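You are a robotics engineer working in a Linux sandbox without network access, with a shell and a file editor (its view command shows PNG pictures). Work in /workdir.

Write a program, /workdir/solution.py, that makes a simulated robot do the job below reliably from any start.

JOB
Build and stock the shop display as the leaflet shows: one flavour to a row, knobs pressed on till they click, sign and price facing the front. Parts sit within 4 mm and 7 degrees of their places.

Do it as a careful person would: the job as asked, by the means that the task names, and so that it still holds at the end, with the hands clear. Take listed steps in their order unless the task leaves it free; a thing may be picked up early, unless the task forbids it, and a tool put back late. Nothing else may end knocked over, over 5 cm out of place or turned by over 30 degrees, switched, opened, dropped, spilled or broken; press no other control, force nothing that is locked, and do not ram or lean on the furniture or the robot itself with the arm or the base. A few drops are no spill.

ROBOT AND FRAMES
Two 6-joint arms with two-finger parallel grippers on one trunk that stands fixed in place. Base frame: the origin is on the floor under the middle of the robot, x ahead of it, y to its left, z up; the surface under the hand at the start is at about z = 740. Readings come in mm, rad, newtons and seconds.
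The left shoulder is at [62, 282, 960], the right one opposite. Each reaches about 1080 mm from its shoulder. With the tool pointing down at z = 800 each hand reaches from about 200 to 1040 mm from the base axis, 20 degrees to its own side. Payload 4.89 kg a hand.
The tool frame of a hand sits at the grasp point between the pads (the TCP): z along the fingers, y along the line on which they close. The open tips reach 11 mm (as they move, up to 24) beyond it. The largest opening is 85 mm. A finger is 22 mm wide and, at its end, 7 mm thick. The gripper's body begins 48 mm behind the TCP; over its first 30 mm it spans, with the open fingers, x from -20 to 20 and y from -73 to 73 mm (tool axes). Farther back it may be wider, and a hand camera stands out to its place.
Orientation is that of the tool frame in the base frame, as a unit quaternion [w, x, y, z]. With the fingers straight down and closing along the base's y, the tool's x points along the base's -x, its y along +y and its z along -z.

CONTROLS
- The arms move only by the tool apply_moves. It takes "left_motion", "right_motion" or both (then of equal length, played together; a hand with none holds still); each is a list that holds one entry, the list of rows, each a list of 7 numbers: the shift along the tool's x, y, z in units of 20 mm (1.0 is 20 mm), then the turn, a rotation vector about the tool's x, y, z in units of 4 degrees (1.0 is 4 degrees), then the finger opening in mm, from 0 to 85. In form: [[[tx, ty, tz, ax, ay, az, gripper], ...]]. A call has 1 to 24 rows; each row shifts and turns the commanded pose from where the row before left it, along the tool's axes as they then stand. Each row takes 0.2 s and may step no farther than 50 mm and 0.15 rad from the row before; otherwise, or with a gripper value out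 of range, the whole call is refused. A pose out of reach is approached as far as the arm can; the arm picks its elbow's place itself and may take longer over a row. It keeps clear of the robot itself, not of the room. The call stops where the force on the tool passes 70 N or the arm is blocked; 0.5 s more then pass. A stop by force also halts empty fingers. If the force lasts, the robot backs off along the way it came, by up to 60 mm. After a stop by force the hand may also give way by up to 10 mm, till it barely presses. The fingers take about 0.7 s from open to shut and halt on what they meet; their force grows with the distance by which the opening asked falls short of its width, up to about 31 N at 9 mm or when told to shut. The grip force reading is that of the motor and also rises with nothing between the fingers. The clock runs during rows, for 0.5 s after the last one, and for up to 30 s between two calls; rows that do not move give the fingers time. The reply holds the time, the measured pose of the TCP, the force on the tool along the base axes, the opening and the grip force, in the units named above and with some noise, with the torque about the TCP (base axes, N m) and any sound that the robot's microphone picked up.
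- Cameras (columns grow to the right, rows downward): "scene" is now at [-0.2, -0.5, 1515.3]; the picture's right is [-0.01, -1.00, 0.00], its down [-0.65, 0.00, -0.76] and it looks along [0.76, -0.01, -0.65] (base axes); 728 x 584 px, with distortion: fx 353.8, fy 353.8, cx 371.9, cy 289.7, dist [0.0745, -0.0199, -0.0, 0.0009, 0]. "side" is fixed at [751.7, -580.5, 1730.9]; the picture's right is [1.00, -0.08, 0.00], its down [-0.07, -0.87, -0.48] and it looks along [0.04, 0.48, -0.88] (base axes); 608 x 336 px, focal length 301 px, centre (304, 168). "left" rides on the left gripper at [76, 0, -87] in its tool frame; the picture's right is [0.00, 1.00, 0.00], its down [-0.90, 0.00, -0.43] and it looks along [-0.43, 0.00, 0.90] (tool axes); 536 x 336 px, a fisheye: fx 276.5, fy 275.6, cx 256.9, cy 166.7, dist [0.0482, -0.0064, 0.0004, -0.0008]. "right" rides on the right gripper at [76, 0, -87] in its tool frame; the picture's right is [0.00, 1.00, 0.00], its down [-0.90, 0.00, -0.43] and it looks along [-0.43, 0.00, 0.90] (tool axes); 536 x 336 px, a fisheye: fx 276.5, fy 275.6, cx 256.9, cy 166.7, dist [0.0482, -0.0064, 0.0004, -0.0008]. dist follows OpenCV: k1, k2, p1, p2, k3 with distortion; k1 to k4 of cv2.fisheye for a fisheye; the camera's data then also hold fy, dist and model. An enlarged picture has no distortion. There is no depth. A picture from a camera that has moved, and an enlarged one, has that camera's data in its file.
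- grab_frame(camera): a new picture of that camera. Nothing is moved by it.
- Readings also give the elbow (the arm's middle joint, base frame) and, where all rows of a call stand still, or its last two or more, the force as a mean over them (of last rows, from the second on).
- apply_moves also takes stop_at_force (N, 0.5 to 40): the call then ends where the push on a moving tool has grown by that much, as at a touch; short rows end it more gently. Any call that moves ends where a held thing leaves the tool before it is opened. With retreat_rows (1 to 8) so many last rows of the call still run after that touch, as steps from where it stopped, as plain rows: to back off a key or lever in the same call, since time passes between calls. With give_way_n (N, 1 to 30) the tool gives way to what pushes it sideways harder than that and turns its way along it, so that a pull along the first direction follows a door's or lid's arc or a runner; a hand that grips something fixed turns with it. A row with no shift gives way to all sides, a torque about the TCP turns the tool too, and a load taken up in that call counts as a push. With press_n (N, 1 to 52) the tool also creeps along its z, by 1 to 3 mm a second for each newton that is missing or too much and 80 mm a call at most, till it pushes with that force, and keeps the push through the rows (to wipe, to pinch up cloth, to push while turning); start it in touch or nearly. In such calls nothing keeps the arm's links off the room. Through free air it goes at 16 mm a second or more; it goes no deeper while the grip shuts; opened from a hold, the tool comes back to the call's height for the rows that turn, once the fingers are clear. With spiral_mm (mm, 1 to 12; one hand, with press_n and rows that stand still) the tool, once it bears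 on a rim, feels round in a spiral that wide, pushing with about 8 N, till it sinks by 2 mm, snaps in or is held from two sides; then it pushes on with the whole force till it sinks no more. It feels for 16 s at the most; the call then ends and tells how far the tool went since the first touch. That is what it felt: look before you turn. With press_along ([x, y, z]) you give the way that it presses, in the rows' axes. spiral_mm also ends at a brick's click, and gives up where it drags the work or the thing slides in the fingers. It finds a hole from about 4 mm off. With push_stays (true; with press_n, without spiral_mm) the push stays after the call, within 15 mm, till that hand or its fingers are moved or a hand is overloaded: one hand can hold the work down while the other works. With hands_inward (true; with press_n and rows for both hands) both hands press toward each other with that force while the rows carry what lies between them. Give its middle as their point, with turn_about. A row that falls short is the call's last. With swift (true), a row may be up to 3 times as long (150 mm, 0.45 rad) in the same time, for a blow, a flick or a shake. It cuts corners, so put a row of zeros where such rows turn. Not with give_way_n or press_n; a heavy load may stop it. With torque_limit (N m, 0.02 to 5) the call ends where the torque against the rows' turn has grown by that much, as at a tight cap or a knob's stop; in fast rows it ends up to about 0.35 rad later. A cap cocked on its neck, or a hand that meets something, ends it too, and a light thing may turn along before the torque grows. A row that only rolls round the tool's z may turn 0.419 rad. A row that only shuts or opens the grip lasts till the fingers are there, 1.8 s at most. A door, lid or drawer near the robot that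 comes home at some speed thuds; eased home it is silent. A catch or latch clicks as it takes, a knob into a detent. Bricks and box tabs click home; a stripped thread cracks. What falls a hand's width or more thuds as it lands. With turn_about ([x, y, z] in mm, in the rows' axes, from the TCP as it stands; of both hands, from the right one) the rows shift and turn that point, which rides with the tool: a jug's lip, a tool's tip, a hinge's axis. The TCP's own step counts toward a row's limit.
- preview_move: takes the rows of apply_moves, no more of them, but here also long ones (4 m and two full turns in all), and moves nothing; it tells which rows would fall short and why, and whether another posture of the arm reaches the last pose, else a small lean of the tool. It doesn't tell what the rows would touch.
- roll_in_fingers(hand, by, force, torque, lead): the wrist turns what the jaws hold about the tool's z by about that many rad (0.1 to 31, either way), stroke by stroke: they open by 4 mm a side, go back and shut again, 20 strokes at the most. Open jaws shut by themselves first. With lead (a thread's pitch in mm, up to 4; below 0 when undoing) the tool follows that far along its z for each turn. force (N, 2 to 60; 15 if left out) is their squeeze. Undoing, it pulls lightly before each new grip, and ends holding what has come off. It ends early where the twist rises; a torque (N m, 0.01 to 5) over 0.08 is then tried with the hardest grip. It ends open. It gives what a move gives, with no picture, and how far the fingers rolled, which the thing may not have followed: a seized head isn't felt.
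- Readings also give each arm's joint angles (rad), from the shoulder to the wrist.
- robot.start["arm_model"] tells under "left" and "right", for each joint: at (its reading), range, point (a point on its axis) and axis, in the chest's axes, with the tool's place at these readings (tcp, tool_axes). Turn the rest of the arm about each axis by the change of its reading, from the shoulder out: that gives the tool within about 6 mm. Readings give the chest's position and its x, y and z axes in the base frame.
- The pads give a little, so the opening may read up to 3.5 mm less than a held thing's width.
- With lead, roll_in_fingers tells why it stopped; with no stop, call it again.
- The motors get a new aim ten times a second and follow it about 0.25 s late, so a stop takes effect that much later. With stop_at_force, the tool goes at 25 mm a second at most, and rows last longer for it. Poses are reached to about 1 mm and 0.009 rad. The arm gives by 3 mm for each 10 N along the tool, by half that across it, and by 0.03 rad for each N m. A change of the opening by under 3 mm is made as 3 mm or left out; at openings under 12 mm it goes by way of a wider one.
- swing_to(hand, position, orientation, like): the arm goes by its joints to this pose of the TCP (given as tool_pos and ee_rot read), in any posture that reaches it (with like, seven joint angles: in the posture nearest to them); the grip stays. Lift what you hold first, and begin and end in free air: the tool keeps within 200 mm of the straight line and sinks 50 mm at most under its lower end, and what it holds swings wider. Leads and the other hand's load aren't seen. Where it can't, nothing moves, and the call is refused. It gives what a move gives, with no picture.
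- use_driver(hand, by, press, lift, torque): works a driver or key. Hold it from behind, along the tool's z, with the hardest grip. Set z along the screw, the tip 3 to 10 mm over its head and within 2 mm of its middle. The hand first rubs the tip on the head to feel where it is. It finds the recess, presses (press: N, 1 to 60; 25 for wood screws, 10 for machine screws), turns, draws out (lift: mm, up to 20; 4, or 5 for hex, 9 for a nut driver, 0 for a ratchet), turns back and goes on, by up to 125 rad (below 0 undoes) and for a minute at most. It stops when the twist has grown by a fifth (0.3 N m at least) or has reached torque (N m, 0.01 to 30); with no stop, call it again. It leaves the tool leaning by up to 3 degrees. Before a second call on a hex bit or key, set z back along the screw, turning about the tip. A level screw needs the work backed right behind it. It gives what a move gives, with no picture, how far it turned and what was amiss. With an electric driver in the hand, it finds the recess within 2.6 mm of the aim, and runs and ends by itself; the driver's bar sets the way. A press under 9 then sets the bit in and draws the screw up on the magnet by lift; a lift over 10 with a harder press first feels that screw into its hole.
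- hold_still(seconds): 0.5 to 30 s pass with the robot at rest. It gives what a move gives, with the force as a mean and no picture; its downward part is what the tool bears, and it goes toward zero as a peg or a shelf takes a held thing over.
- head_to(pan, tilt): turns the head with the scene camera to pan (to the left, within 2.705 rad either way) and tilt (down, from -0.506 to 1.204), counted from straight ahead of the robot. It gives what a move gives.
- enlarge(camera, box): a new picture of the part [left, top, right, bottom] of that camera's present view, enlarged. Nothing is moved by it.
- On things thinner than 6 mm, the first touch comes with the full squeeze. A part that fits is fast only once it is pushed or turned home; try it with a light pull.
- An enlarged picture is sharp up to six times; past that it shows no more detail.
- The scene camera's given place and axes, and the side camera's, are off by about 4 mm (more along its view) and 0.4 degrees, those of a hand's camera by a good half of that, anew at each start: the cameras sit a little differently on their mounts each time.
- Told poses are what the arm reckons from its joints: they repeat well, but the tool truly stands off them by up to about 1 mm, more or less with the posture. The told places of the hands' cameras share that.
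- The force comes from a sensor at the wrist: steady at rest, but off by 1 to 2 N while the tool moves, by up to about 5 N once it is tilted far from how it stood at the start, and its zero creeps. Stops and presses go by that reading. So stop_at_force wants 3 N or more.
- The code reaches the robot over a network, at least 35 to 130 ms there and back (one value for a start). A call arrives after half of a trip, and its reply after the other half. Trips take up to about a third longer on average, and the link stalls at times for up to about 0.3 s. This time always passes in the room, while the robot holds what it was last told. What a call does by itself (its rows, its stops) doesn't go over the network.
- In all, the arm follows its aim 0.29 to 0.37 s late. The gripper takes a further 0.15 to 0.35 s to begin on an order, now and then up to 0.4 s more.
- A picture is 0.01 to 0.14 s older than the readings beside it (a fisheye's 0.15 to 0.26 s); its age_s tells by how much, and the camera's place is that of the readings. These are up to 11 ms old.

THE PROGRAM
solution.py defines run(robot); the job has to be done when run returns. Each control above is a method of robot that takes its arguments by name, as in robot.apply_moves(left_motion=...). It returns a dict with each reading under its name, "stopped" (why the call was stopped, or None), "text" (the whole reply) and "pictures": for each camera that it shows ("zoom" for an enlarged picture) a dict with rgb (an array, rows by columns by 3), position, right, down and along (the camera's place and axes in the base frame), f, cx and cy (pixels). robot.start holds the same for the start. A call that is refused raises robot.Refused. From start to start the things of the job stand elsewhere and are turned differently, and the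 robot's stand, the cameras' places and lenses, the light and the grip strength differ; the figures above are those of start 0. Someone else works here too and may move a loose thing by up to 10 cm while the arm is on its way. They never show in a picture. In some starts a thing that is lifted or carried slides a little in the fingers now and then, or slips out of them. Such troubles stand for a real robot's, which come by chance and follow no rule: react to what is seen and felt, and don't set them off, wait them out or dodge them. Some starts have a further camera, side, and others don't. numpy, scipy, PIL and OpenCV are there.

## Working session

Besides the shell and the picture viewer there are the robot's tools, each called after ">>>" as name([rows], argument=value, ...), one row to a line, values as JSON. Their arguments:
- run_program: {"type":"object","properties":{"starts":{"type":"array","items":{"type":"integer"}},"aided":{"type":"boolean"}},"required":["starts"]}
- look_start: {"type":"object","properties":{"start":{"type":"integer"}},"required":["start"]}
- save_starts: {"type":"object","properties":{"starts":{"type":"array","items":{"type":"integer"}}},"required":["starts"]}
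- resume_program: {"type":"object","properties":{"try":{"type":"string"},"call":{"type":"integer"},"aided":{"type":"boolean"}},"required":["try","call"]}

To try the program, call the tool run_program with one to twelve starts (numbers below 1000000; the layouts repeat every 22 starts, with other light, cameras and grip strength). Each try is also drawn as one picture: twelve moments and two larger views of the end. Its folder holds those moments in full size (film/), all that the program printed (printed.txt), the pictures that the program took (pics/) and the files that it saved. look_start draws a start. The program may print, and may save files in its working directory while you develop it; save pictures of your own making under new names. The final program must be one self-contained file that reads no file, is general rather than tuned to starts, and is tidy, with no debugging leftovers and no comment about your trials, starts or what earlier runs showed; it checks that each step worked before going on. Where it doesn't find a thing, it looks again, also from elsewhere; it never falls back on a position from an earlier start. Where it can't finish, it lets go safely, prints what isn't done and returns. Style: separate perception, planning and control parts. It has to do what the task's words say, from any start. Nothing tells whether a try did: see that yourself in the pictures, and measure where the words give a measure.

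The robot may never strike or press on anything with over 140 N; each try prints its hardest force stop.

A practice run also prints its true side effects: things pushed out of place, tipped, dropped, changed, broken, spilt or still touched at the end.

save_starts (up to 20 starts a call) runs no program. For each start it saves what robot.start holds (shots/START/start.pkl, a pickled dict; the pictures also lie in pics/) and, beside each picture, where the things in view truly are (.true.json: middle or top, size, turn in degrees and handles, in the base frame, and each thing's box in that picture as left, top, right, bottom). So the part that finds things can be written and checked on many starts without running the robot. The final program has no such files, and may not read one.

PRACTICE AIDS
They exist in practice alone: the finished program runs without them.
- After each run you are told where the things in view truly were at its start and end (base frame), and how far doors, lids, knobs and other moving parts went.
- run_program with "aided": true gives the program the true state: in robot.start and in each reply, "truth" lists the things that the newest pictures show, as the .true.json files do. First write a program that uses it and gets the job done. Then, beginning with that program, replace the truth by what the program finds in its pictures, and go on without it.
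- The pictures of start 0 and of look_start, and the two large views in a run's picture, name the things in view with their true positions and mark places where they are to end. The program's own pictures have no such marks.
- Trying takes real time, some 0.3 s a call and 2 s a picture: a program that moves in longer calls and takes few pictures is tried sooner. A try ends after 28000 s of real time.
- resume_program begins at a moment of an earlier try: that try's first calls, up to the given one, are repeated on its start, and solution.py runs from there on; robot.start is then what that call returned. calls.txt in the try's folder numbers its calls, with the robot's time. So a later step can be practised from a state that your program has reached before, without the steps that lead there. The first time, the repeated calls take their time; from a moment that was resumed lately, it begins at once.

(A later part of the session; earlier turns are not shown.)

```bash
cd /workdir && cat src/g_job.py
```

```text
# ======================================================================================
# Control: getting about and looking around
# ======================================================================================

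class Scout:
    """Moves the hands through free air and keeps the knowledge of the table up to date."""

    def __init__(self, robot):
        self.arms = [Arm(robot, name) for name in ("left", "right")]
        self.eyes = Eyes(robot, self.arms)
        self.world = World()
        self.planner = Planner(self.world, self.arms)
        self.dismissed = []  # points that looked odd from afar but held no part
        self.puzzling = []  # points where a part seemed to be but a close look didn't bear it out
        self.vain_surveys = 0

    def move(self, arm, goal):
        path = self.planner.route(arm, arm.command, goal, max(arm.gap, arm.opening), arm.load, arm.hold)
        if path is None:
            raise Trouble(f"no free way for the {arm.name} arm")
        arm.travel(path)

    def park(self, *arms):
        for arm in arms:
            if length((arm.pose - parking_pose(arm))[:3, 3]) > 20:
                self.move(arm, parking_pose(arm))

    def go(self, arm, goal):
        """Takes an arm, with what it holds, to a pose, once the other is out of the way."""
        self.park(*(other for other in self.arms if other is not arm))
        self.move(arm, goal)

    def arms_by_nearness(self, point):
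        return sorted(self.arms, key=lambda arm: length(arm.shoulder - point))

    def look_at(self, arm, target, distance, yaw=0.0):
        """A view of a point from a hand, at about that distance, or None if the hand can't get there."""
        for tool in (viewpoint(arm, target, distance + more, yaw) for more in (0, 45, 90)):
            if tool is not None and hand_gaps(arm, tool[None], FULL_OPENING, self.planner.obstacles())[0] > 20:
                self.go(arm, tool)
                arm.set_fingers(FULL_OPENING)
                return self.eyes.from_hand(arm)
        return None

    def look_around(self, target, distance):
        """Close views of a point from two sides, as far as the hands get there."""
        views = []
        for arm, yaw in itertools.product(self.arms_by_nearness(target), (-55, 55, 0, -110, 110)):
            if len(views) < 2:
                views += filter(None, [self.look_at(arm, target, distance, yaw * DEG)])
        return views

    def face_mark(self, thing, distance):
        """A view of a part from the side that its mark faces, or None."""
        target, options = thing.middle(), []
        for arm, yaw in itertools.product(self.arms_by_nearness(target), sorted(range(-150, 151, 30), key=abs)):
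            if (tool := viewpoint(arm, target, distance, yaw * DEG)) is not None:
                options.append((thing.kind.mark.facing(thing.pose, (tool @ CAMERA_IN_TOOL)[:3, 3]), arm, yaw * DEG))
        return first_of(self.look_at(arm, target, distance, yaw)
                        for facing, arm, yaw in sorted(options, key=lambda option: -option[0]) if facing > 0.5)

    def identify(self, point, kinds, instead_of=None):
        """Looks at a point from close by and takes note of the part that lies there; tells if there is one."""
        world, size = self.world, max(kind.size.max() for kind in kinds)
        head_view = self.eyes.from_head(point + (60 + size / 2) * lattice((-1, 1), (-1, 1), (0, 0.5)))
        views = self.look_around(point, 210 + 0.4 * size)
        world.things, hints = world.others(instead_of), [instead_of.pose] if instead_of else []
        options = [world.identify(views, head_view, point, kind, hints) for kind in kinds if views]
        _, thing = max(options, key=lambda option: option[0], default=(0, None))
        note("identified", *((thing.kind.name, "up %.2f" % thing.pose[2, 2], thing.middle()) if thing else (None, point)))  #D
        if thing is None:
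            return False
        world.things.append(thing)
        self.planner.moved_aside += [thing] * self.planner.moved_aside.count(instead_of)
        if (mark := thing.kind.mark) and max(mark.facing(thing.pose, view.eye) for view in views) < 0.7:
            if view := self.face_mark(thing, 230):
                world.check_side(view, thing)
        return True

    def inspect(self, thing):
        """Makes sure which way up and round a part is; one that turns up at one spot again is taken as it seems."""
        if any(length(thing.middle() - point) < 10 for point in self.puzzling):
            thing.sure = True
        elif not self.identify(thing.middle(), [thing.kind], thing):
            self.world.upset = True
            self.puzzling.append(thing.middle())
            raise Trouble(f"the {thing.kind.name} is not seen from close by")

    def sweep(self):
        """Views of the table from the hands, one after another, for as long as parts are missing."""
        middle = self.world.table.mean(0)
        for (x, yaw), y in itertools.product(((100, 0), (-170, 0), (160, 70), (-60, -70)), (0, -330, 330)):
            target = np.r_[middle + (x, y), TABLE]
            arm = self.arms_by_nearness(target)[0]
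            if self.world.missing() and (view := self.look_at(arm, target, 380, yaw * DEG)):
                yield view

    def find_base(self, overview):
        """Finds the base and, roughly, the parts around it."""
        world = self.world
        world.things, world.table = [], find_table(overview)
        if seen := sight_base(overview, world.table):
            world.things.append(Thing(BASE, on_table(seen.pose)))
            self.eyes.line_up(overview, seen.pose, world.base.pose)
        for view in itertools.chain([overview], self.sweep()):
            world.find_missing(view)
            if world.base:
                return world.base
        raise Trouble("the base is not to be seen")

    def calibrate(self):
        """Tunes the cameras on the base, and finds the table and the parts."""
        self.park(*self.arms)
        overview = self.eyes.overview()
        base = self.find_base(overview)
        views = [view for arm, yaw in itertools.product(self.arms, (-60, 0, 60))
                 if (view := self.look_at(arm, base.middle(), 300, yaw * DEG))]
        if not self.eyes.calibrate(base, overview, views):
            raise Trouble("the cameras don't agree on the base")
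        self.world.things, self.world.table = [base], find_table(overview)
        for view in [overview] + views:
            self.world.find_missing(view)

    def lost_kinds(self):
        return [kind for kind in self.world.missing() if kind in PARTS]

    def track_down(self, view):
        """Takes a close look at what a view leaves unexplained, as long as parts are missing."""
        for _ in range(4):
            points = [point for point in self.world.strays(view)
                      if all(length((point - other)[:2]) > 25 for other in self.dismissed)] if self.lost_kinds() else []
            if not points:
                return
            self.world.upset = True
            if not self.identify(points[0], self.lost_kinds()):
                self.dismissed.append(points[0])

    def survey(self):
        """Looks over the table from the head and, as long as parts are missing, from the hands."""
        world = self.world
        self.park(*self.arms)
        view = self.eyes.overview()
        if not world.display_stands(view) and not world.find_display(view):
            raise Trouble("the display is not to be seen")
        world.check_loose(view)
        self.track_down(view)
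        place = world.next_place()
        if world.upset and place and place.kind in self.lost_kinds():
            self.identify(transform(world.goal(place), place.kind.middle), [place.kind])
        for view in self.sweep():
            world.check_loose(view)
            self.track_down(view)
        if self.lost_kinds():
            self.dismissed, self.vain_surveys = [], self.vain_surveys + 1
        else:
            world.upset, self.vain_surveys = False, 0


# ======================================================================================
# Control: handling the parts
# ======================================================================================

class Handler:
    """Picks parts up, and puts them down or into their places."""

    def __init__(self, scout):
        self.scout, self.eyes, self.world, self.planner = scout, scout.eyes, scout.world, scout.planner

    def check_target(self, arm, thing, tolerance):
        """Whether a look from the hand shows a part where it was expected, or None if it doesn't tell."""
        expected = thing.pose
        if thing.kind is SIGN:
            span = thing.middle() + lattice((-200, 200), (-200, 200), (-60, 60))
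            self.world.check_loose(self.eyes.from_head(span), thing)
            if np.all(np.less(misfit(SIGN, thing.pose, expected), (4, DEG))):
                thing.pose = expected
        view, from_head = self.eyes.from_hand(arm), thing.pose
        if thing.kind is BASE:
            seen = self.world.fit_display([view])
            self.world.check_loose(view)
        else:
            seen = thing in self.world.check_loose(view, thing) or (thing in self.world.things and None)
        if thing.kind is SIGN and thing.upright:  # its ends are out of the hand's view
            thing.pose = thing.pose @ shift((inverse(thing.pose) @ from_head)[0, 3])
        distance, angle = misfit(thing.kind, thing.pose, expected)
        return seen and bool(distance < tolerance and angle < 12 * DEG)

    def grasp(self, transfer):
        """Closes the fingers on a part; returns its pose in the tool's frame."""
        arm, thing, grip = transfer.arm, transfer.thing, transfer.grip
        name, lift = thing.kind.name, lift_height(thing.kind)
        relative = inverse(thing.pose) @ transfer.start
        opening = arm.opening = min(grip.width + transfer.spare_opening, FULL_OPENING)
        self.scout.go(arm, raised(transfer.start @ grip.tool, lift))
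        if self.check_target(arm, thing, 12) is False:
            raise Trouble(f"the {name} is not where it was")
        tool = thing.pose @ relative @ grip.tool
        if hand_gaps(arm, tool[None], opening, self.planner.obstacles(thing))[0] < 0.3:
            raise Trouble(f"no room to take the {name}")
        arm.settle(raised(tool, lift), tolerance=1.0, tries=1)
        if arm.feel_down(lift - 2, 7.0, 5.0) or self.check_target(arm, thing, 3.5) is False:
            arm.rise(tool[2, 3] + lift - arm.pose[2, 3])
            self.check_target(arm, thing, 0)
            raise Trouble(f"the {name} has moved")
        arm.settle(thing.pose @ relative @ grip.tool, tolerance=0.7, tries=2)
        hold = inverse(arm.pose) @ thing.pose @ relative
        arm.set_fingers(0)
        note("gripped", name, arm.gap, hold[:3, 3] - inverse(grip.tool)[:3, 3])  #D
        if not grip.width - 5 < arm.gap < grip.width + 3:
            arm.set_fingers(opening)
            arm.rise(lift)
            if thing.kind is not BASE:
                self.world.forget(thing, fallen=True)
            raise Trouble(f"the fingers missed the {name}")
        return shift(y=-transform(hold @ grip.tool, EZ * 15)[1]) @ hold

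    def pick(self, transfer):
        self.planner.tried.append((transfer.arm, transfer.grip))
        transfer.arm.take(transfer.thing, self.grasp(transfer))
        self.planner.tried.clear()
        self.world.held = transfer.thing
        transfer.arm.rise(lift_height(transfer.thing.kind))

    def check_hold(self, arm, views):
        """Finds how the part sits in the fingers."""
        arm.load.pose = arm.pose @ arm.firm_hold
        seen, slid = self.world.fit_held(views, arm.pose)
        if not seen:
            raise Trouble(f"the {arm.load.kind.name} is not seen in the fingers")
        arm.hold = inverse(arm.pose) @ arm.load.pose
        if slid:
            arm.firm_hold = arm.hold

    def release(self, arm):
        lift = lift_height(arm.load.kind)
        self.world.held = None
        arm.let_go(arm.load_width + RELEASE_GAP)
        arm.rise(lift, 10.0)

    def put_down(self, transfer):
        """Stands the held part on the table."""
        arm, thing, lift = transfer.arm, transfer.thing, lift_height(transfer.thing.kind)
        self.scout.go(arm, raised(transfer.end @ transfer.grip.tool, lift))
        if self.world.fit_held([self.eyes.from_hand(arm)], arm.pose)[0]:
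            arm.hold = inverse(arm.pose) @ thing.pose
        arm.settle(raised(transfer.end, lift - 10) @ inverse(arm.hold), tolerance=1.0, tries=1)
        if not arm.feel_down(lift - 18, 8.0, 5.0):
            arm.feel_down(20, 5.0, 2.0)
        self.release(arm)
        thing.pose = shift(*(thing.pose - transfer.end)[:2, 3]) @ transfer.end
        thing.sure = transfer.start[2, 2] > 0.8 and thing.upright
        if not self.check_target(arm, thing, 12) and thing in self.world.things:
            thing.sure = False

    def views_of(self, arm, kind):
        """The hand's view and, for the long parts, the head's as well."""
        if kind not in (SHELF, SIGN):
            return [self.eyes.from_hand(arm)]
        span = self.world.display_span(150 if kind is SHELF else 250)
        return [self.eyes.from_hand(arm, 215), self.eyes.from_head(span)]

    def align(self, arm, place, twist, height):
        """Looks, and brings the held part to a height above its place; returns how far off it was."""
        world = self.world
        views = self.views_of(arm, place.kind)
        if not world.fit_display(views) and not world.find_display(views[0]):
            raise Trouble("the display is not where it was")
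        world.fit_seated(views, [support.thing for support in place.supports])
        self.check_hold(arm, views)
        goal = world.goal(place) @ twist
        ends = np.outer((-PEG_X, PEG_X) if place.kind in (SHELF, SIGN) else (0,), EX)
        off = length(transform(raised(goal, height), ends) - transform(arm.load.pose, ends)).max()
        above = arm.load.pose[2, 3] - goal[2, 3]
        if length((goal - arm.load.pose)[:2, 3]) > 12:
            self.scout.move(arm, raised(goal @ inverse(arm.hold), max(above, lift_height(place.kind))))
            return off
        if above > height + 5:
            arm.glide(raised(goal, above) @ inverse(arm.load.pose), 10.0)
            if arm.feel_down(above - height, 8.0, 5.0):
                arm.rise(8)
                return off
        arm.settle(raised(goal, height) @ inverse(arm.hold), transform(arm.hold, ends))
        return off

    def insert(self, arm, place, twist):
        """Lowers the held part into its place till it rests there."""
        hover, tight = place.depth + 4, place.kind is KNOB
        for attempt in range(4):
            for _ in range(4):
                if self.align(arm, place, twist, hover) < 2.5:
                    break
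            level = self.world.goal(place)[2, 3]
            arm.feel_down(hover + 6, 6.0, 2.0)
            short = arm.load.pose[2, 3] - level
            note("insert", place.name, short, arm.force)  #D
            if 2.5 < short < hover and (attempt or tight):
                arm.press_down(9.0, spiral_mm=4.0)
                short = arm.load.pose[2, 3] - level
                note("spiral", short)  #D
            if -3 < short < (4 if attempt or tight else 2.5):
                return
            arm.rise(max(hover - short, 5))
        raise Trouble(f"the {place.name} doesn't go in")

    def push_knob(self, arm, knob, stance):
        """Presses a knob home with the tips of the shut fingers."""
        tool = turn(swing(stance[:3, 2], -EZ), stance[:3, 3]) @ stance
        if arm.slack(raised(tool[None], LIFT))[0] < 5:
            tool = stance.copy()
        tool[:3, 3] = transform(knob.pose, EZ * KNOB.size[2]) - tool[:3, 2] * tip_reach(0)
        self.scout.go(arm, raised(tool, 50))
        arm.set_fingers(0)
        if arm.feel_down(60, 6.0, 4.0):
            arm.press_down(45.0)
        note("push", arm.heard_click)  #D
        arm.rise(LIFT)
        arm.set_fingers(FULL_OPENING / 2)

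    def check_seat(self, arm, thing, expected):
        """Finds where a part has come to rest, from more sides if in doubt; tells whether it was seen."""
        views = self.views_of(arm, thing.kind)
        self.world.fit_display(views)
        thing.pose = expected
        seen, sure = self.world.fit_placed(views, thing)
        if not sure:
            thing.pose = expected
            views = self.scout.look_around(thing.middle(), 230 + 0.4 * thing.kind.size.max())
            seen, _ = self.world.fit_placed(self.world.lined_up(views), thing)
        return seen

    def fit(self, transfer, place):
        """Takes a part to its place and checks that it sits there."""
        arm, thing, world = transfer.arm, transfer.thing, self.world
        twist = inverse(world.goal(place)) @ transfer.end
        self.pick(transfer)
        self.scout.go(arm, raised(world.goal(place) @ twist @ transfer.grip.tool, lift_height(thing.kind)))
        arm.heard_click = False
        self.insert(arm, place, twist)
        if place.kind is KNOB:
            arm.press_down(32.0)
            note("press", arm.heard_click, arm.load.pose[2, 3] - world.goal(place)[2, 3], arm.force)  #D
        self.release(arm)
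        seen = self.check_seat(arm, thing, world.goal(place) @ twist)
        if place.kind is KNOB and seen and not arm.heard_click and length((thing.pose - world.goal(place))[:2, 3]) < 3:
            self.push_knob(arm, thing, transfer.end @ transfer.grip.tool)
            seen = self.check_seat(arm, thing, world.goal(place) @ twist)
        if place.kind is KNOB and arm.heard_click:
            thing.pose, place.clicked = world.goal(place), True
        elif not seen:
            world.forget(thing, fallen=True)
            raise Trouble(f"the {place.name} is not seen in its place")
        elif not world.in_place(thing, place):
            raise Trouble(f"the {place.name} doesn't sit right")
        place.thing = thing

    def slide_base(self, transfer):
        """Pinches the base between two pockets and draws it over the table."""
        arm, world = transfer.arm, self.world
        self.grasp(transfer)
        hold = inverse(arm.pose) @ world.base.pose
        track = self.planner.base_track(transfer.end) @ inverse(world.base.pose) @ arm.command
        rows = along_path([arm.coordinates(pose) for pose in track], 5.0, 0.025)
        arm.play(tool_poses(rows), rest=2, stop_at_force=20.0)
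        world.move_display(arm.pose @ hold)
        arm.set_fingers(transfer.grip.width + transfer.spare_opening)
        arm.rise(LIFT)
        view = self.eyes.from_hand(arm)
        if not world.fit_display([view], 10.0) and not world.find_display(view):
            raise Trouble("the base is not where it was drawn")

    def free_hand(self, arm, right_here):
        """After a trouble: stands what the hand still holds on a free spot or right here, or notes that it is lost."""
        thing, arm.load = arm.load, None
        arm.play([], rest=6)
        if arm.gap > 3:
            arm.take(thing, arm.hold)
            arm.rise(max(TABLE + 170 - arm.pose[2, 3], 10))
            if not right_here and (transfer := self.planner.drop_off(arm)):
                self.put_down(transfer)
                return
            arm.feel_down(arm.pose[2, 3] - TABLE, 5.0, 5.0)
            self.release(arm)
        else:
            self.world.held = None
            arm.rise(25)
        self.world.forget(thing, fallen=True)


# ======================================================================================
# Control: the job
# ======================================================================================

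class Job:
    """Carries out the leaflet's steps in their order, and takes up the thread after a trouble."""

    PATIENCE = 30  # moves that may pass without one more part in its place

    def __init__(self, robot):
        self.scout = Scout(robot)
        self.handler = Handler(self.scout)
        self.setbacks, self.last_setback = (Trouble, robot.Refused, ValueError, cv2.error), None
        self.arms, self.world, self.planner = self.scout.arms, self.scout.world, self.scout.planner
        self.calibrated = self.checked = False
        self.shaken = False  # whether a part has fallen or slid since the display was last looked over
        self.base_goal = None

    def put_aside(self, transfer):
        self.handler.pick(transfer)
        self.handler.put_down(transfer)
        self.planner.moved_aside.append(transfer.thing)

    def base_is_handy(self):
        pose = self.world.base.pose
        if self.base_goal is not None and misfit(BASE, pose, self.base_goal)[0] < 15:
            return misfit(BASE, pose, self.base_goal)[1] < 5 * DEG
        return self.planner.stretch(pose[None])[0] < 1 and abs(wrap(yaw_of(pose) + np.pi / 2)) < 12 * DEG

    def set_out_base(self):
        """One move toward having the base within reach and facing the robot."""
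        planner = self.planner
        goal = self.base_goal = planner.base_goal()
        note("base goal", goal[:2, 3], yaw_of(goal) / DEG)  #D
        in_the_way = planner.in_the_way(goal)
        if in_the_way:
            room = [BASE.solids[0].moved(pose) for pose in planner.base_track(goal)]
            transfer = first_of(planner.clear_away(thing, room) for thing in in_the_way)
            if transfer is None:
                raise Trouble("no room can be made for the base")
            self.put_aside(transfer)
        elif transfer := planner.base_grip(goal):
            self.handler.slide_base(transfer)

    def fill(self, place):
        """One move toward filling a place."""
        world, kind = self.world, place.kind
        if not world.loose(kind):
            raise Trouble(f"no {kind.name} is to be found")
        transfer, final = self.planner.next_transfer(place)
        if transfer is None:
            for thing in world.loose(kind):
                thing.sure = False
            self.planner.moved_aside.clear()
            raise Trouble(f"no way to get at the {kind.name}")
        note("plan", place.name, final, transfer.thing.kind.name, transfer.arm.name, transfer.cost, transfer.arm.coordinates(transfer.end @ transfer.grip.tool)[3:] / DEG)  #D
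        if final:
            self.handler.fit(transfer, place)
        else:
            self.put_aside(transfer)

    def check_display(self):
        """Looks the display over, and reopens the places whose parts don't sit right."""
        world, places = self.world, [place for place in self.world.places if place.thing]
        self.scout.park(*self.arms)
        front = self.scout.eyes.from_head(world.display_span())
        views = self.scout.look_around(transform(world.base.pose, (0, 0, 60)), 340)
        world.fit_display(views + [front])
        world.lined_up(views)
        for place in reversed(places):
            thing, expected = place.thing, place.thing.pose
            if place.clicked or any(place in other.supports for other in places if other.thing):
                continue  # its click, or what it carries, vouches for it
            if not world.fit_placed(views, thing)[1]:
                thing.pose = expected
                if not world.fit_placed(world.lined_up(self.scout.look_around(thing.middle(), 250)), thing)[0]:
                    world.forget(thing, fallen=True)
                    raise Trouble(f"the {place.name} is gone from its place")
            if place.kind in (SIGN, PRICE):
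                world.check_side(front, thing)
            if not world.in_place(thing, place):
                place.thing = None
        self.shaken, self.checked = False, all(place.thing for place in world.places)

    def next_move(self):
        world = self.world
        place = world.next_place()
        unsure = [thing for thing in world.loose(*PARTS) if not thing.sure]
        if not self.calibrated:
            self.scout.calibrate()
            self.calibrated = True
            if world.missing():
                self.scout.survey()
        elif place is None:
            self.check_display()
        elif unsure:
            self.scout.inspect(unsure[0])
        elif place.kind is not KNOB and (landed := world.landed_in(place)):
            place.thing = landed
        elif transfer := self.planner.tidy_up():
            note("plan tidy False", transfer.thing.kind.name, transfer.arm.name, transfer.cost, transfer.start[:3, 2], transfer.end[:3, 2], transfer.end[:3, 3])  #D
            self.put_aside(transfer)
        elif self.shaken and not self.scout.lost_kinds():
            self.check_display()
        elif not self.base_is_handy() and not any(thing.kind in TUBS for thing in world.fitted()):
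            self.set_out_base()
        elif world.places[-1].thing and not self.planner.placing_arm(place):
            world.places[-1].thing = None  # the sign bars the way, and has to come off again
        else:
            self.fill(place)

    def free_hands(self, troubles):
        for arm in self.arms:
            if arm.load:
                self.handler.free_hand(arm, right_here=troubles > 3)

    def recover(self, troubles):
        self.shaken |= bool(self.world.fitted()) and (self.world.upset or any(arm.load for arm in self.arms))
        self.free_hands(troubles)
        for arm in self.arms:
            if troubles > 1 and arm.pose[2, 3] < TABLE + 200:
                arm.rise(30)
        if self.calibrated and (troubles > 1 or self.world.missing()):
            self.scout.survey()

    def attempt(self, action, *arguments):
        """Carries out an action; tells whether it went without trouble."""
        try:
            action(*arguments)
        except self.setbacks as setback:
            note("TROUBLE", setback, "" if isinstance(setback, Trouble) else __import__("traceback").format_exc())  #D
            self.last_setback = setback
            return False
        return True

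    def work(self):
        most, idle, troubles = 0, 0, 0
        while not self.checked and idle < self.PATIENCE and self.scout.vain_surveys < 4:
            ready = not troubles or self.attempt(self.recover, troubles)
            troubles = 0 if ready and self.attempt(self.next_move) else troubles + 1
            fitted = len(self.world.fitted())
            most, idle = max(most, fitted), 0 if fitted > most else idle + 1

    def finish(self):
        """Lets go, clears the hands away and prints whatever isn't done."""
        reason = self.last_setback
        for troubles in range(2, 6):
            if self.attempt(self.free_hands, troubles) and self.attempt(self.scout.park, *self.arms):
                break
        places = self.world.places
        undone = [place.name + " not in its place" for place in places if not place.thing]
        undone += [place.name + " not heard to click" for place in places
                   if place.kind is KNOB and place.thing and not place.clicked]
        if undone or not self.checked:
            print("Not done:", ", ".join(undone) or "the last check", f"(last trouble: {reason})")
        else:
            print("The display is built and stocked.")


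def run(robot):
    job = Job(robot)
    start_notes(job)  #D
    job.work()
    job.finish()
```

View /workdir/runs/039_start321/film.png

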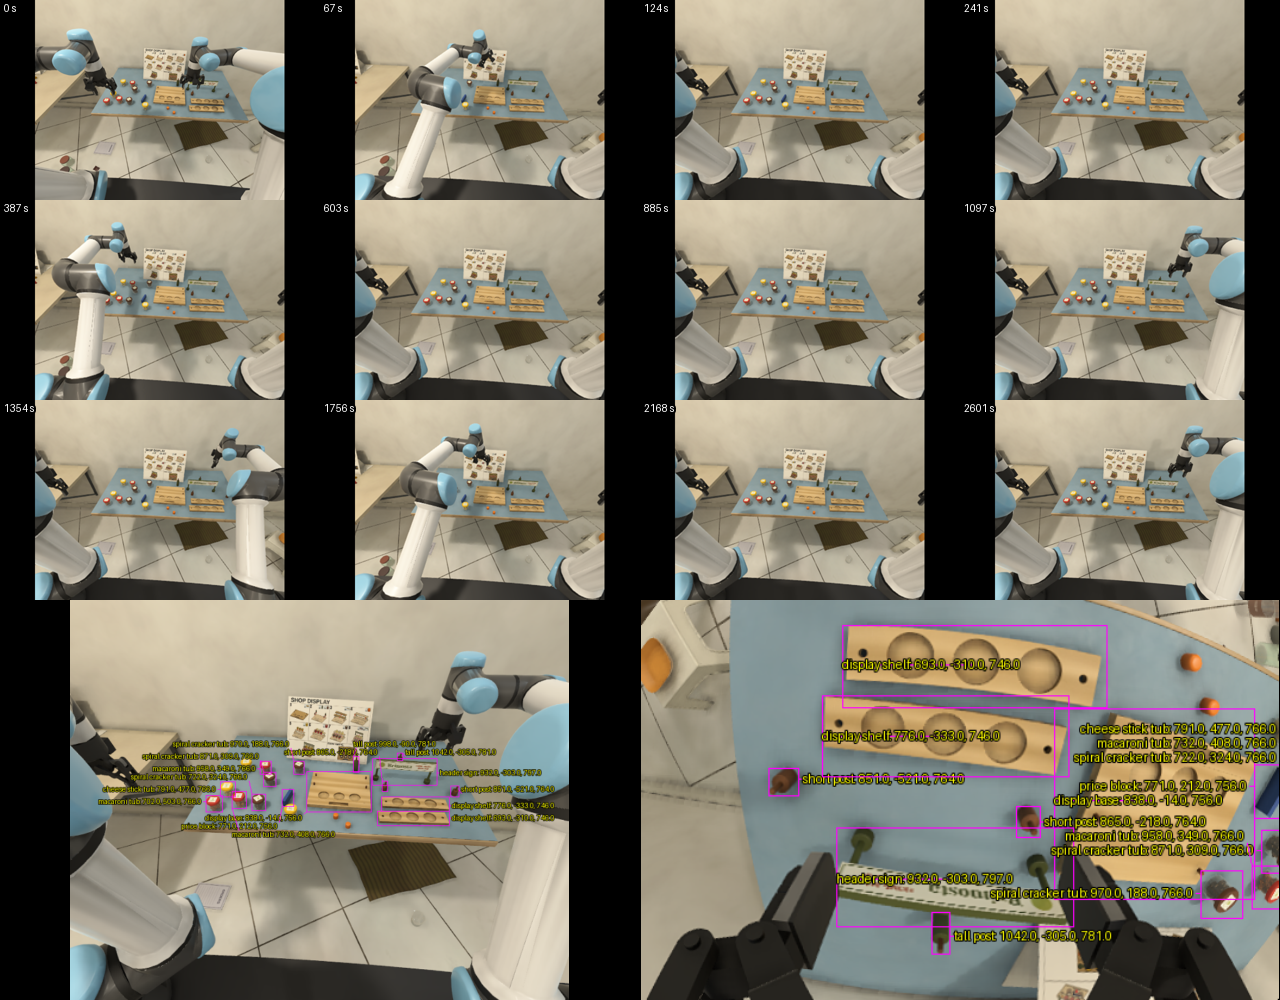

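```bash
cd /workdir && sed -n 1,250p src/d_perception.py
```

```text
# ======================================================================================
# Perception: colours
# ======================================================================================

# Logs of red over green, of blue over green and of brightness, each relative to the table.
PALETTE = {"table": (0.0, 0.0, -0.1), "white": (0.15, -0.15, 0.2), "print": (0.13, -0.45, 0.1),
           "wood": (0.31, -0.41, -0.05), "yellow": (0.35, -1.15, 0.0), "orange": (0.71, -0.85, -0.15),
           "red": (1.02, -0.23, -0.35), "brown": (0.48, -0.38, -0.7), "green": (0.11, -0.51, -0.88),
           "blue": (-0.15, 0.37, -0.55), "black": (0.16, -0.12, -0.9)}
SHADED = {"white": "table", "orange": "brown", "red": "brown", "brown": "black", "green": "black", "blue": "black"}
COLOUR_SPREAD = np.array([0.06, 0.1, 0.35], np.float32)


def colour_features(rgb):
    red, green, blue = np.moveaxis(cv2.GaussianBlur(rgb.astype(np.float32), (0, 0), 0.7) + 8, -1, 0)
    return np.log(np.stack([red / green, blue / green, red + green + blue], -1))


def table_tone(features, known=None):
    """The table's colour in a picture: near a known tone or, for a start, that of the bluest large patch."""
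    pixels = features[::3, ::3].reshape(-1, 3)
    if known is None:
        lit = pixels[pixels[:, 2] > np.median(pixels[:, 2]) - 0.4]
        known = np.median(lit[np.argsort(lit[:, 0] - lit[:, 1])[:len(lit) // 6]], 0)
    alike = (length((pixels - known)[:, :2]) < 0.06) & (pixels[:, 2] > known[2] - 0.7)
    return np.median(pixels[alike], 0) if alike.mean() > 0.08 else known


class View:
    """A picture without distortion, with the camera's pose and the solids in the way."""

    def __init__(self, camera, rgb, pose, focal, centre, blockers=(), tone=None):
        self.camera, self.rgb, self.pose = camera, rgb, pose
        self.focal, self.centre = focal, np.asarray(centre, float)
        self.blockers = blockers
        self.features = colour_features(rgb)
        self.tone = table_tone(self.features, tone)

    @property
    def eye(self):
        return self.pose[:3, 3]

    @cached_property
    def chances(self):
        """For each colour of the palette, how likely each pixel is to have it."""
        relative = (self.features - self.tone) / COLOUR_SPREAD
        fits = {}
        for name, colour in PALETTE.items():
            gap = relative - np.float32(colour) / COLOUR_SPREAD
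            fits[name] = (1 + np.einsum("ijk,ijk->ij", gap, gap) / 4) ** -4
        total = sum(fits.values())
        return {name: fit / total for name, fit in fits.items()}

    @cached_property
    def smooth(self):
        return cv2.GaussianBlur(self.rgb.astype(np.float32), (0, 0), 0.8)

    def chance(self, colours, leniency=0.0):
        """How likely each pixel is to have one of the colours or, leniently, their shaded look."""
        shades = {SHADED.get(colour, colour) for colour in colours} - set(colours) if leniency else ()
        return (sum(self.chances[colour] for colour in colours)
                + leniency * sum(self.chances[shade] for shade in shades))

    def project(self, points):
        local = (points - self.eye) @ self.pose[:3, :3]
        return local[..., :2] * self.focal / np.maximum(local[..., 2:], 1.0) + self.centre

    def rays(self, pixels):
        return np.c_[(pixels - self.centre) / self.focal, np.ones(len(pixels))] @ self.pose[:3, :3].T

    def on_level(self, pixels, height):
        rays = self.rays(pixels)
        return self.eye + rays * (height - self.eye[2]) / np.minimum(rays[:, 2:], -0.05)

    def shows(self, pixels, margin=0):
        height, width = self.rgb.shape[:2]
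        return np.all((pixels >= margin) & (pixels < np.array([width, height]) - 1 - margin), -1)

    def hull(self, *point_sets):
        """Mask of the pixels inside the outline of any of the sets of points."""
        mask = np.zeros(self.rgb.shape[:2], np.uint8)
        for points in point_sets:
            if ((points - self.eye) @ self.pose[:3, 2]).min() > 5:
                cv2.fillConvexPoly(mask, cv2.convexHull(np.round(self.project(points)).astype(np.int32)), 1)
        return mask > 0

    def outline(self, solids, grow=0.0):
        return self.hull(*[solid.grown(grow).corners() for solid in solids])

    def accounted_for(self, thing):
        """Mask of the pixels where a thing is expected and its colours show."""
        kind = thing.kind
        mask = self.outline(thing.solids(), 2.5)
        if mask.any() and not kind.contents:
            colours = {colour for solid in (kind.solids[0], *kind.labels) for colour in solid.colours}
            mask &= (self.chance(colours, 0.5) > 0.25) | self.outline(thing.solids()[1:] * (kind is not LEAFLET), 1.5)
        return mask


def stitch(views):
    """One view from several enlargements of the same camera's present view."""
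    focal = min(view.focal for view in views)
    spans = [(np.array([[0, 0], view.rgb.shape[1::-1]]) - view.centre) * focal / view.focal for view in views]
    low, high = np.min(spans, (0, 1)), np.max(spans, (0, 1))
    size = tuple(int(side) for side in high - low)
    canvas = np.zeros(size[::-1] + (3,), np.uint8)
    for view in views:
        scale = focal / view.focal
        warp = np.c_[np.eye(2) * scale, -low - view.centre * scale]
        cv2.warpAffine(view.rgb, warp, size, canvas, cv2.INTER_LINEAR, cv2.BORDER_TRANSPARENT)
    first = views[0]
    return View(first.camera, canvas, first.pose, focal, -low, first.blockers, first.tone)


def find_table(view):
    """Corners of the table top, from the largest patch of its colour."""
    mask = (view.chances["table"] > 0.6) & ~view.outline(view.blockers, 15)
    mask = cv2.morphologyEx(mask.astype(np.uint8), cv2.MORPH_OPEN, np.ones((5, 5), np.uint8))
    contour = max(cv2.findContours(mask, cv2.RETR_EXTERNAL, cv2.CHAIN_APPROX_NONE)[0], key=cv2.contourArea)
    points = view.on_level(contour[:, 0], TABLE)[:, :2]
    return cv2.boxPoints(cv2.minAreaRect(points.astype(np.float32))).astype(float)


def inside_by(polygon, points):
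    """How far each point lies inside a convex polygon."""
    sides = unit(np.roll(polygon, -1, 0) - polygon)
    normals = np.c_[-sides[:, 1], sides[:, 0]]
    normals *= np.sign(dot(normals, polygon.mean(0) - polygon))[:, None]
    return (points[..., :2] @ normals.T - dot(normals, polygon)).min(-1)


# ======================================================================================
# Perception: finding parts by their colours
# ======================================================================================

def surface_samples(solid, count, random):
    """Points spread over a solid's faces, a little in from their edges, and their normals."""
    half = solid.half
    inner = np.maximum(half - 1.5 - max(solid.fillets) / 2, 0.5 * half)
    areas = np.array([half[1] * half[2], half[0] * half[2], half[0] * half[1]])
    axes = random.choice(3, count, p=areas / areas.sum())
    normals = np.eye(3)[axes] * random.choice((-1, 1), (count, 1))
    points = random.uniform(-1, 1, (count, 3))
    if solid.round:
        outward = unit(random.normal(size=(count, 3)) * (1, 1, 0))
        points[:, :2] = outward[:, :2] * np.sqrt(random.uniform(size=(count, 1)))
        normals = np.where(axes[:, None] < 2, outward, normals)
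        points[axes < 2, :2] = 0
    else:
        points *= 1 - np.abs(normals)
    points = np.where(np.abs(normals) == 1, 0, points) * inner + normals * half
    return transform(solid.pose, points), normals @ solid.pose[:3, :3].T


def palettes_of(kind):
    return sorted({solid.colours for solid in (*kind.solids, *kind.labels, *kind.contents) if solid.colours})


@lru_cache(maxsize=None)
def pattern_of(kind, upright):
    """Points on a kind's surface with their normals, and the palette to expect at each."""
    random = np.random.default_rng(0)
    coloured = [solid for solid in (*kind.solids, *(() if upright else kind.contents)) if solid.colours]
    shares = np.array([np.sqrt(solid.half @ np.roll(solid.half, 1)) for solid in coloured])
    palettes, rows = palettes_of(kind), []
    for solid, share in zip(coloured, shares / shares.sum()):
        points, normals = surface_samples(solid, int(500 * share), random)
        layers = np.full(len(points), palettes.index(solid.colours))
        for label in kind.labels:
            layers[label.distance(points) < 0.05] = palettes.index(label.colours)
        neighbours = coloured if solid in kind.contents else kind.solids
        exposed = [other.distance(points) > 0.5 for other in neighbours if other is not solid]
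        sunk = points - normals * (1 - np.abs(normals[:, 2:])) * min(2.0, 0.25 * solid.half.min())
        rows.append(np.c_[sunk, normals, layers][np.all(exposed + [layers >= 0], 0)])
    rows = random.permutation(np.vstack(rows))
    return rows[:, :3], rows[:, 3:6], rows[:, 6].astype(int)


@dataclass
class Match:
    """A pose, how well the colours bear it out (-1 to 1), and the share of the thing in view."""
    pose: np.ndarray
    score: float
    share: float

    @property
    def good(self):
        return self.share > 0.4 and self.score > max(0.25, 0.42 * self.share)


class Matcher:
    """Rates poses of one kind by the colours in a view, but for covered pixels and places behind screens."""

    def __init__(self, view, kind, covered, screens=()):
        self.view, self.kind, self.screens = view, kind, screens
        unknown = covered | (view.rgb.max(-1) == 0)
        votes = [np.where(unknown, 0, 2 * view.chance(colours, 0.35) - 1) for colours in palettes_of(kind)]
        self.votes = np.pad(np.array(votes, np.float32), ((0, 0), (1, 1), (1, 1)))
        self.main_colour = (view.chance(kind.solids[0].colours) > 0.6) & ~unknown

    def rate(self, poses, count=None):
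        """For each pose: votes for it less those against, votes cast, and votes possible."""
        points, normals, layers = (part[:count] for part in pattern_of(self.kind, poses[0, 2, 2] > 0.8))
        points, normals = transform(poses, points), normals @ np.swapaxes(poses[:, :3, :3], 1, 2)
        weights = np.maximum(dot(normals, unit(self.view.eye - points)) - 0.1, 0)
        limits = np.array(self.votes.shape[:0:-1]) - 1
        pixels = np.clip(self.view.project(points) + 1.5, 0, limits).astype(int)
        votes = self.votes[layers, pixels[..., 1], pixels[..., 0]]
        return dot(weights, votes), dot(weights, votes != 0), weights.sum(1) + 1e-6

    def promising(self, points, radius):
        """Whether enough of the kind's main colour shows around each point."""
        sums = cv2.integral(self.main_colour.astype(np.uint8))
        scale = self.view.focal / length(points - self.view.eye)
        pixels, limits = self.view.project(points), self.main_colour.shape[::-1]
        (left, top), (right, bottom) = (np.clip(pixels + side * radius * scale[:, None], 0, limits).astype(int).T
                                        for side in (-1, 1))
        found = sums[bottom, right] + sums[top, left] - sums[top, right] - sums[bottom, left]
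        return found / scale ** 2 > 0.5 * np.prod(np.sort(self.kind.solids[0].half)[::2])

    def best_of(self, spots, rest, keep):
        """The best few rows of x, y and yaw, sifted with more and more of the pattern."""
        for count in (16, 60, None):
            scores = np.concatenate([self.rate(resting(part, rest), count)[0]
                                     for part in np.array_split(spots, len(spots) // 20000 + 1)])
            order = np.argsort(-scores)[:max(len(spots) // 12, 150) if count else keep]
            spots = spots[order]
        return spots

    def polish(self, spot, rest, step, yaw_step):
        for scale in (1, 1, 0.5, 0.5, 0.25, 0.25):
            offsets = lattice((-step, 0, step), (-step, 0, step), np.unique((-yaw_step, 0, yaw_step)))
            spots = spot + offsets * scale
            scores = self.rate(resting(spots, rest))[0]
            spot = spots[scores > scores.max() - 0.3].mean(0)
        return spot

    def search(self, region, rest=np.eye(4)):
        """The best match with its middle inside a convex region."""
        size = np.ptp(transform(rest, self.kind.corners), axis=0)
        period = self.kind.period if rest[2, 2] ** 2 > 0.9 else 2 * np.pi
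        step = np.clip(np.sqrt(size[0] * size[1]) / 9, 4, 16)
        yaw_step = min(1.6 * step / size[:2].max(), 0.3) if period else 0
        xs, ys = (np.arange(low, high, step) for low, high in zip(region.min(0), region.max(0)))
        places = lattice(xs, ys)
        middles = np.c_[places, np.full(len(places), TABLE + transform(rest, self.kind.middle)[2])]
        fallen = rest[2, 2] < 0.5  # then the main colour may be turned away
        worthwhile = self.promising(middles, 0.6 * size.max()) | fallen
```

```bash
cd /workdir && cat dev.py | head -120; ls -la runs/039_start321/ | head; cat runs/039_start321/log.txt | head -30
```

```text
import glob,os,time,sys
for f in sorted(glob.glob('/workdir/src/[a-e]*.py')): exec(compile(open(f).read(),f,'exec'))
def note(*a): pass
def flat_pose(x,y,z,yaw): return shift(x,y,z)@turn(EZ*yaw)
def snapshot(v): pass
def delta(*a): return 0
from lib0 import load,truth,views,show
NAMES={'display base':BASE,'short post':SHORT_POST,'display shelf':SHELF,'tall post':TALL_POST,'header sign':SIGN,'price block':PRICE,'spiral cracker tub':BROWN_TUB,'macaroni tub':RED_TUB,'cheese stick tub':YELLOW_TUB}
def mkview(v,start):
    p=v['pic']; R=Rotation.from_matrix(np.c_[p['right'],p['down'],p['along']]).as_matrix()
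    w=View(v['cam'],p['rgb'],make_pose(p['position'],R),p['f'],(p['cx'],p['cy']))
    w.blockers=[s for n,(P,g) in v['tools'].items() for s in Kinematics(n,start).outline(P,g)]
    return w
def true_things(s):
    return [Thing(NAMES[t['name']],flat_pose(*t['centre'][:2],TABLE,t['yaw']*DEG)) for t in truth(s) if t['name'] in NAMES]
def draw(view,things,img=None):
    img=view.rgb.copy() if img is None else img
    for t in things:
        for s in t.solids():
            h=cv2.convexHull((view.project(s.corners())*8).astype(np.int32)); cv2.polylines(img,[h],True,(255,0,255),1,cv2.LINE_AA,3)
        a=view.project(transform(t.pose,[[0,0,t.kind.size[2]],[0,-25,t.kind.size[2]]]))
        if t.kind.period>4: cv2.line(img,*[tuple(int(q) for q in b) for b in a],(0,255,0),2)
    return img
def disc(c,r): return np.asarray(c)[:2]+r*ring(8)[:,:2]
def draw_edges(view,things,allthings=None,reach=1.5,k=2):
    img=cv2.resize(view.rgb,None,fx=k,fy=k,interpolation=cv2.INTER_CUBIC)
    for t in things:
        R=measure_edges(view,t,opaque_solids(allthings or things,t),reach)
        for r in R:
            p=((view.project(r[:3])+.5)*k-.5)*8; ok=abs(r[6])<3*np.hypot(.4*r[7],.12)
            cv2.circle(img,(int(p[0]),int(p[1])),9,(255,255,255) if r[8]<.2 else (0,255,0) if ok else (255,0,255),-1,cv2.LINE_AA,3)
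    return img
def calibrated(s):
    st=load(s); L=views(s); V=[mkview(v,st) for v in L]
    w=stitch(V[:3]); w.blockers=V[0].blockers; tab=find_table(w)
    B=[v for v,l in zip(V,L) if l['tag']=='base']; O=[v for v,l in zip(V,L) if l['tag']=='over']
    T=true_things(s); b=[t for t in T if t.kind is BASE][0]
    flat=(20,20,.01,1e-4,1e-4,.2)
    m=Matcher(w,BASE,w.outline(w.blockers,10)).search(disc(b.pose[:2,3],40))
    b0=Thing(BASE,m.pose); fit_edges([w],[Unknown([b0],b0.pose,flat)],[b0],6)
    w.pose=b.pose@inverse(b0.pose)@w.pose; told={v.camera:v.pose for v in B}; hand=(2.5,2.5,3,.005,.005,.005)
    fit_edges(B+[w],[Unknown([b],b.pose,flat)],[b],10,dict(left=hand,right=hand,scene=(20,20,20,.02,.02,.02)))
    new={v.camera:v.pose for v in B}
    for v in O: v.pose=v.pose@inverse(told[v.camera])@new[v.camera]
    return T,w,B,O,tab
def regress(kind,rows):
    R=np.vstack(rows); R=R[(R[:,8]>.5)&(np.abs(R[:,6])<2)]; parts=list(kind.solids)+list(kind.hollows)
    for i,p in enumerate(parts):
        r=R[R[:,9]==i]
        if len(r)<20: continue
        q=r[:,:3]-p.pose[:3,3]; n=r[:,3:6]; hollow=i>=len(kind.solids)
        top=q[:,2]>p.half[2]-max(p.fillets)-.3; bot=q[:,2]<-p.half[2]+max(p.fillets)+.3
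        if p.round: A=np.c_[n[:,:2],dot(n[:,:2],unit(q[:,:2])),n[:,2]*top,n[:,2]*bot]; lab='dx dy dr top bot'
        else: A=np.c_[n[:,:2],n[:,:2]*np.sign(q[:,:2])*(np.abs(q[:,:2])>p.half[:2]-1),n[:,2]*top,n[:,2]*bot]; lab='dx dy hx hy top bot'
        w=np.ones(len(r))
        for _ in range(8):
            x=np.linalg.solve(A.T@(A*w[:,None])+.3*np.eye(A.shape[1]),A.T@(w*r[:,6])); e=r[:,6]-A@x; w=1/(1+(e/.25)**2)
        print(kind.name,i,p.pose[:2,3],len(r),' '.join('%s %.2f'%z for z in zip(lab.split(),x)),'mad %.2f'%np.median(np.abs(e)))
def local_rows(view,t,T,reach=2):
    R=measure_edges(view,t,opaque_solids(T,t),reach); R[:,:3]=transform(inverse(t.pose),R[:,:3]); R[:,3:6]=R[:,3:6]@t.pose[:3,:3]; return R
import pickle
KINDS={k.name:k for k in KIT}
def run_dir(r,s=None):
    return sorted(glob.glob('/workdir/runs/%03d_start%s'%(r,'*' if s is None else s)))[0]
def snaps(r,s=None):
    out={}
    with open(run_dir(r,s)+'/snaps.pkl','rb') as f:
        while True:
            try: d=pickle.load(f)
            except EOFError: break
            out[d['n']]=d
    return out
_K={}
def snap_view(d):
    if not _K:
        st=load(0)
        for n in('left','right'): _K[n]=Kinematics(n,st)
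    v=View(d['camera'],cv2.imdecode(d['jpg'],1)[...,::-1].copy(),d['pose'],d['f'],d['c']); v.tone=d['tone'] if d['tone'] is not None else v.tone
    v.blockers=[s for n,P,g in d['arms'] for s in _K[n].outline(P,min(g,85))]
    return v
def snap_world(d):
    W=World(); W.table=d['table']; W.things=[Thing(KINDS[n],p) for n,p in d['things']]
    W.held=None if d['held'] is None else W.things[d['held']]
    for p,i in zip(W.places,d['fitted']): p.thing=None if i is None else W.things[i]
    return W
def snaps_upto(r,s,last):
    out={}
    with open(run_dir(r,s)+'/snaps.pkl','rb') as f:
        while True:
            try: d=pickle.load(f)
            except EOFError: break
            if d['n']>last: break
            out[d['n']]=d
    return out
def crop(S,n,kind,m=None,k=3,half=None):
    v=snap_view(S[n]); W=snap_world(S[m or n]); t=min((t for t in W.things if t.kind is kind),key=lambda t:length(t.middle()-v.eye))
    e=draw_edges(v,[t],W.things,1.5,k); p=(v.project(t.middle())*k).astype(int); r=int(k*(half or .75*kind.size.max())*v.focal/length(t.middle()-v.eye))
    return np.clip(e[max(p[1]-r,0):p[1]+r,max(p[0]-r,0):p[0]+r]*1.5,0,255).astype(np.uint8)
total 36728
drwxr-xr-x   4 agent agent     4096 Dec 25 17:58 .
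drwxr-xr-x 218 agent agent    12288 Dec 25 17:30 ..
-rw-r--r--   1 agent agent    19184 Jan  1  1970 calls.txt
drwxr-xr-x   2 agent agent     4096 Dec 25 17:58 film
-rw-r--r--   1 agent agent  1328176 Jan  1  1970 film.png
-rw-r--r--   1 agent agent    29140 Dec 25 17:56 log.txt
-rw-r--r--   1 agent agent    50470 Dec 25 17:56 moves.txt
drwxr-xr-x   2 agent agent    24576 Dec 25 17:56 pics
-rw-r--r--   1 agent agent        9 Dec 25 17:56 printed.txt
8 pic 3 scene
8 pic 4 scene
8 pic 5 scene
8 found leaflet [903.4 33.3 740.0] 0.44 0.90
8 found header sign [945.6 -303.6 740.0] 0.81 0.96
8 found yellow tub [687.8 181.0 740.0] 0.57 1.00
8 found yellow tub [992.7 445.9 740.0] 0.59 1.00
8 found yellow tub [808.9 478.5 740.0] 0.50 1.00
8 found red tub [718.3 504.2 740.0] 0.75 1.00
8 found red tub [748.2 409.1 740.0] 0.69 0.87
8 found red tub [976.8 350.4 740.0] 0.75 1.00
8 found brown tub [737.5 324.6 740.0] 0.83 1.00
8 found brown tub [888.8 310.0 740.0] 0.61 0.74
8 found price block [786.5 211.9 740.0] 0.97 0.99
8 found tall post [1056.6 -306.7 740.0] 0.27 0.40
8 found short post [862.5 -520.7 740.0] 0.92 1.00
8 found short post [879.1 -219.0 740.0] 0.87 1.00
19 pic 7 left
29 pic 10 right
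29 found tall post [1000.6 -86.7 740.0] 0.67 0.79
39 pic 13 left
43 pic 15 left
43 found knob [633.9 -49.7 740.0] 0.99 1.00
43 found knob [679.9 0.3 740.0] 1.00 1.00
53 pic 18 right
53 found shelf [695.2 -309.2 740.0] 0.92 1.00
53 found shelf [778.2 -332.3 740.0] 0.93 1.00
62 pic 21 left
67 pic 23 left
79 pic 27 right
```

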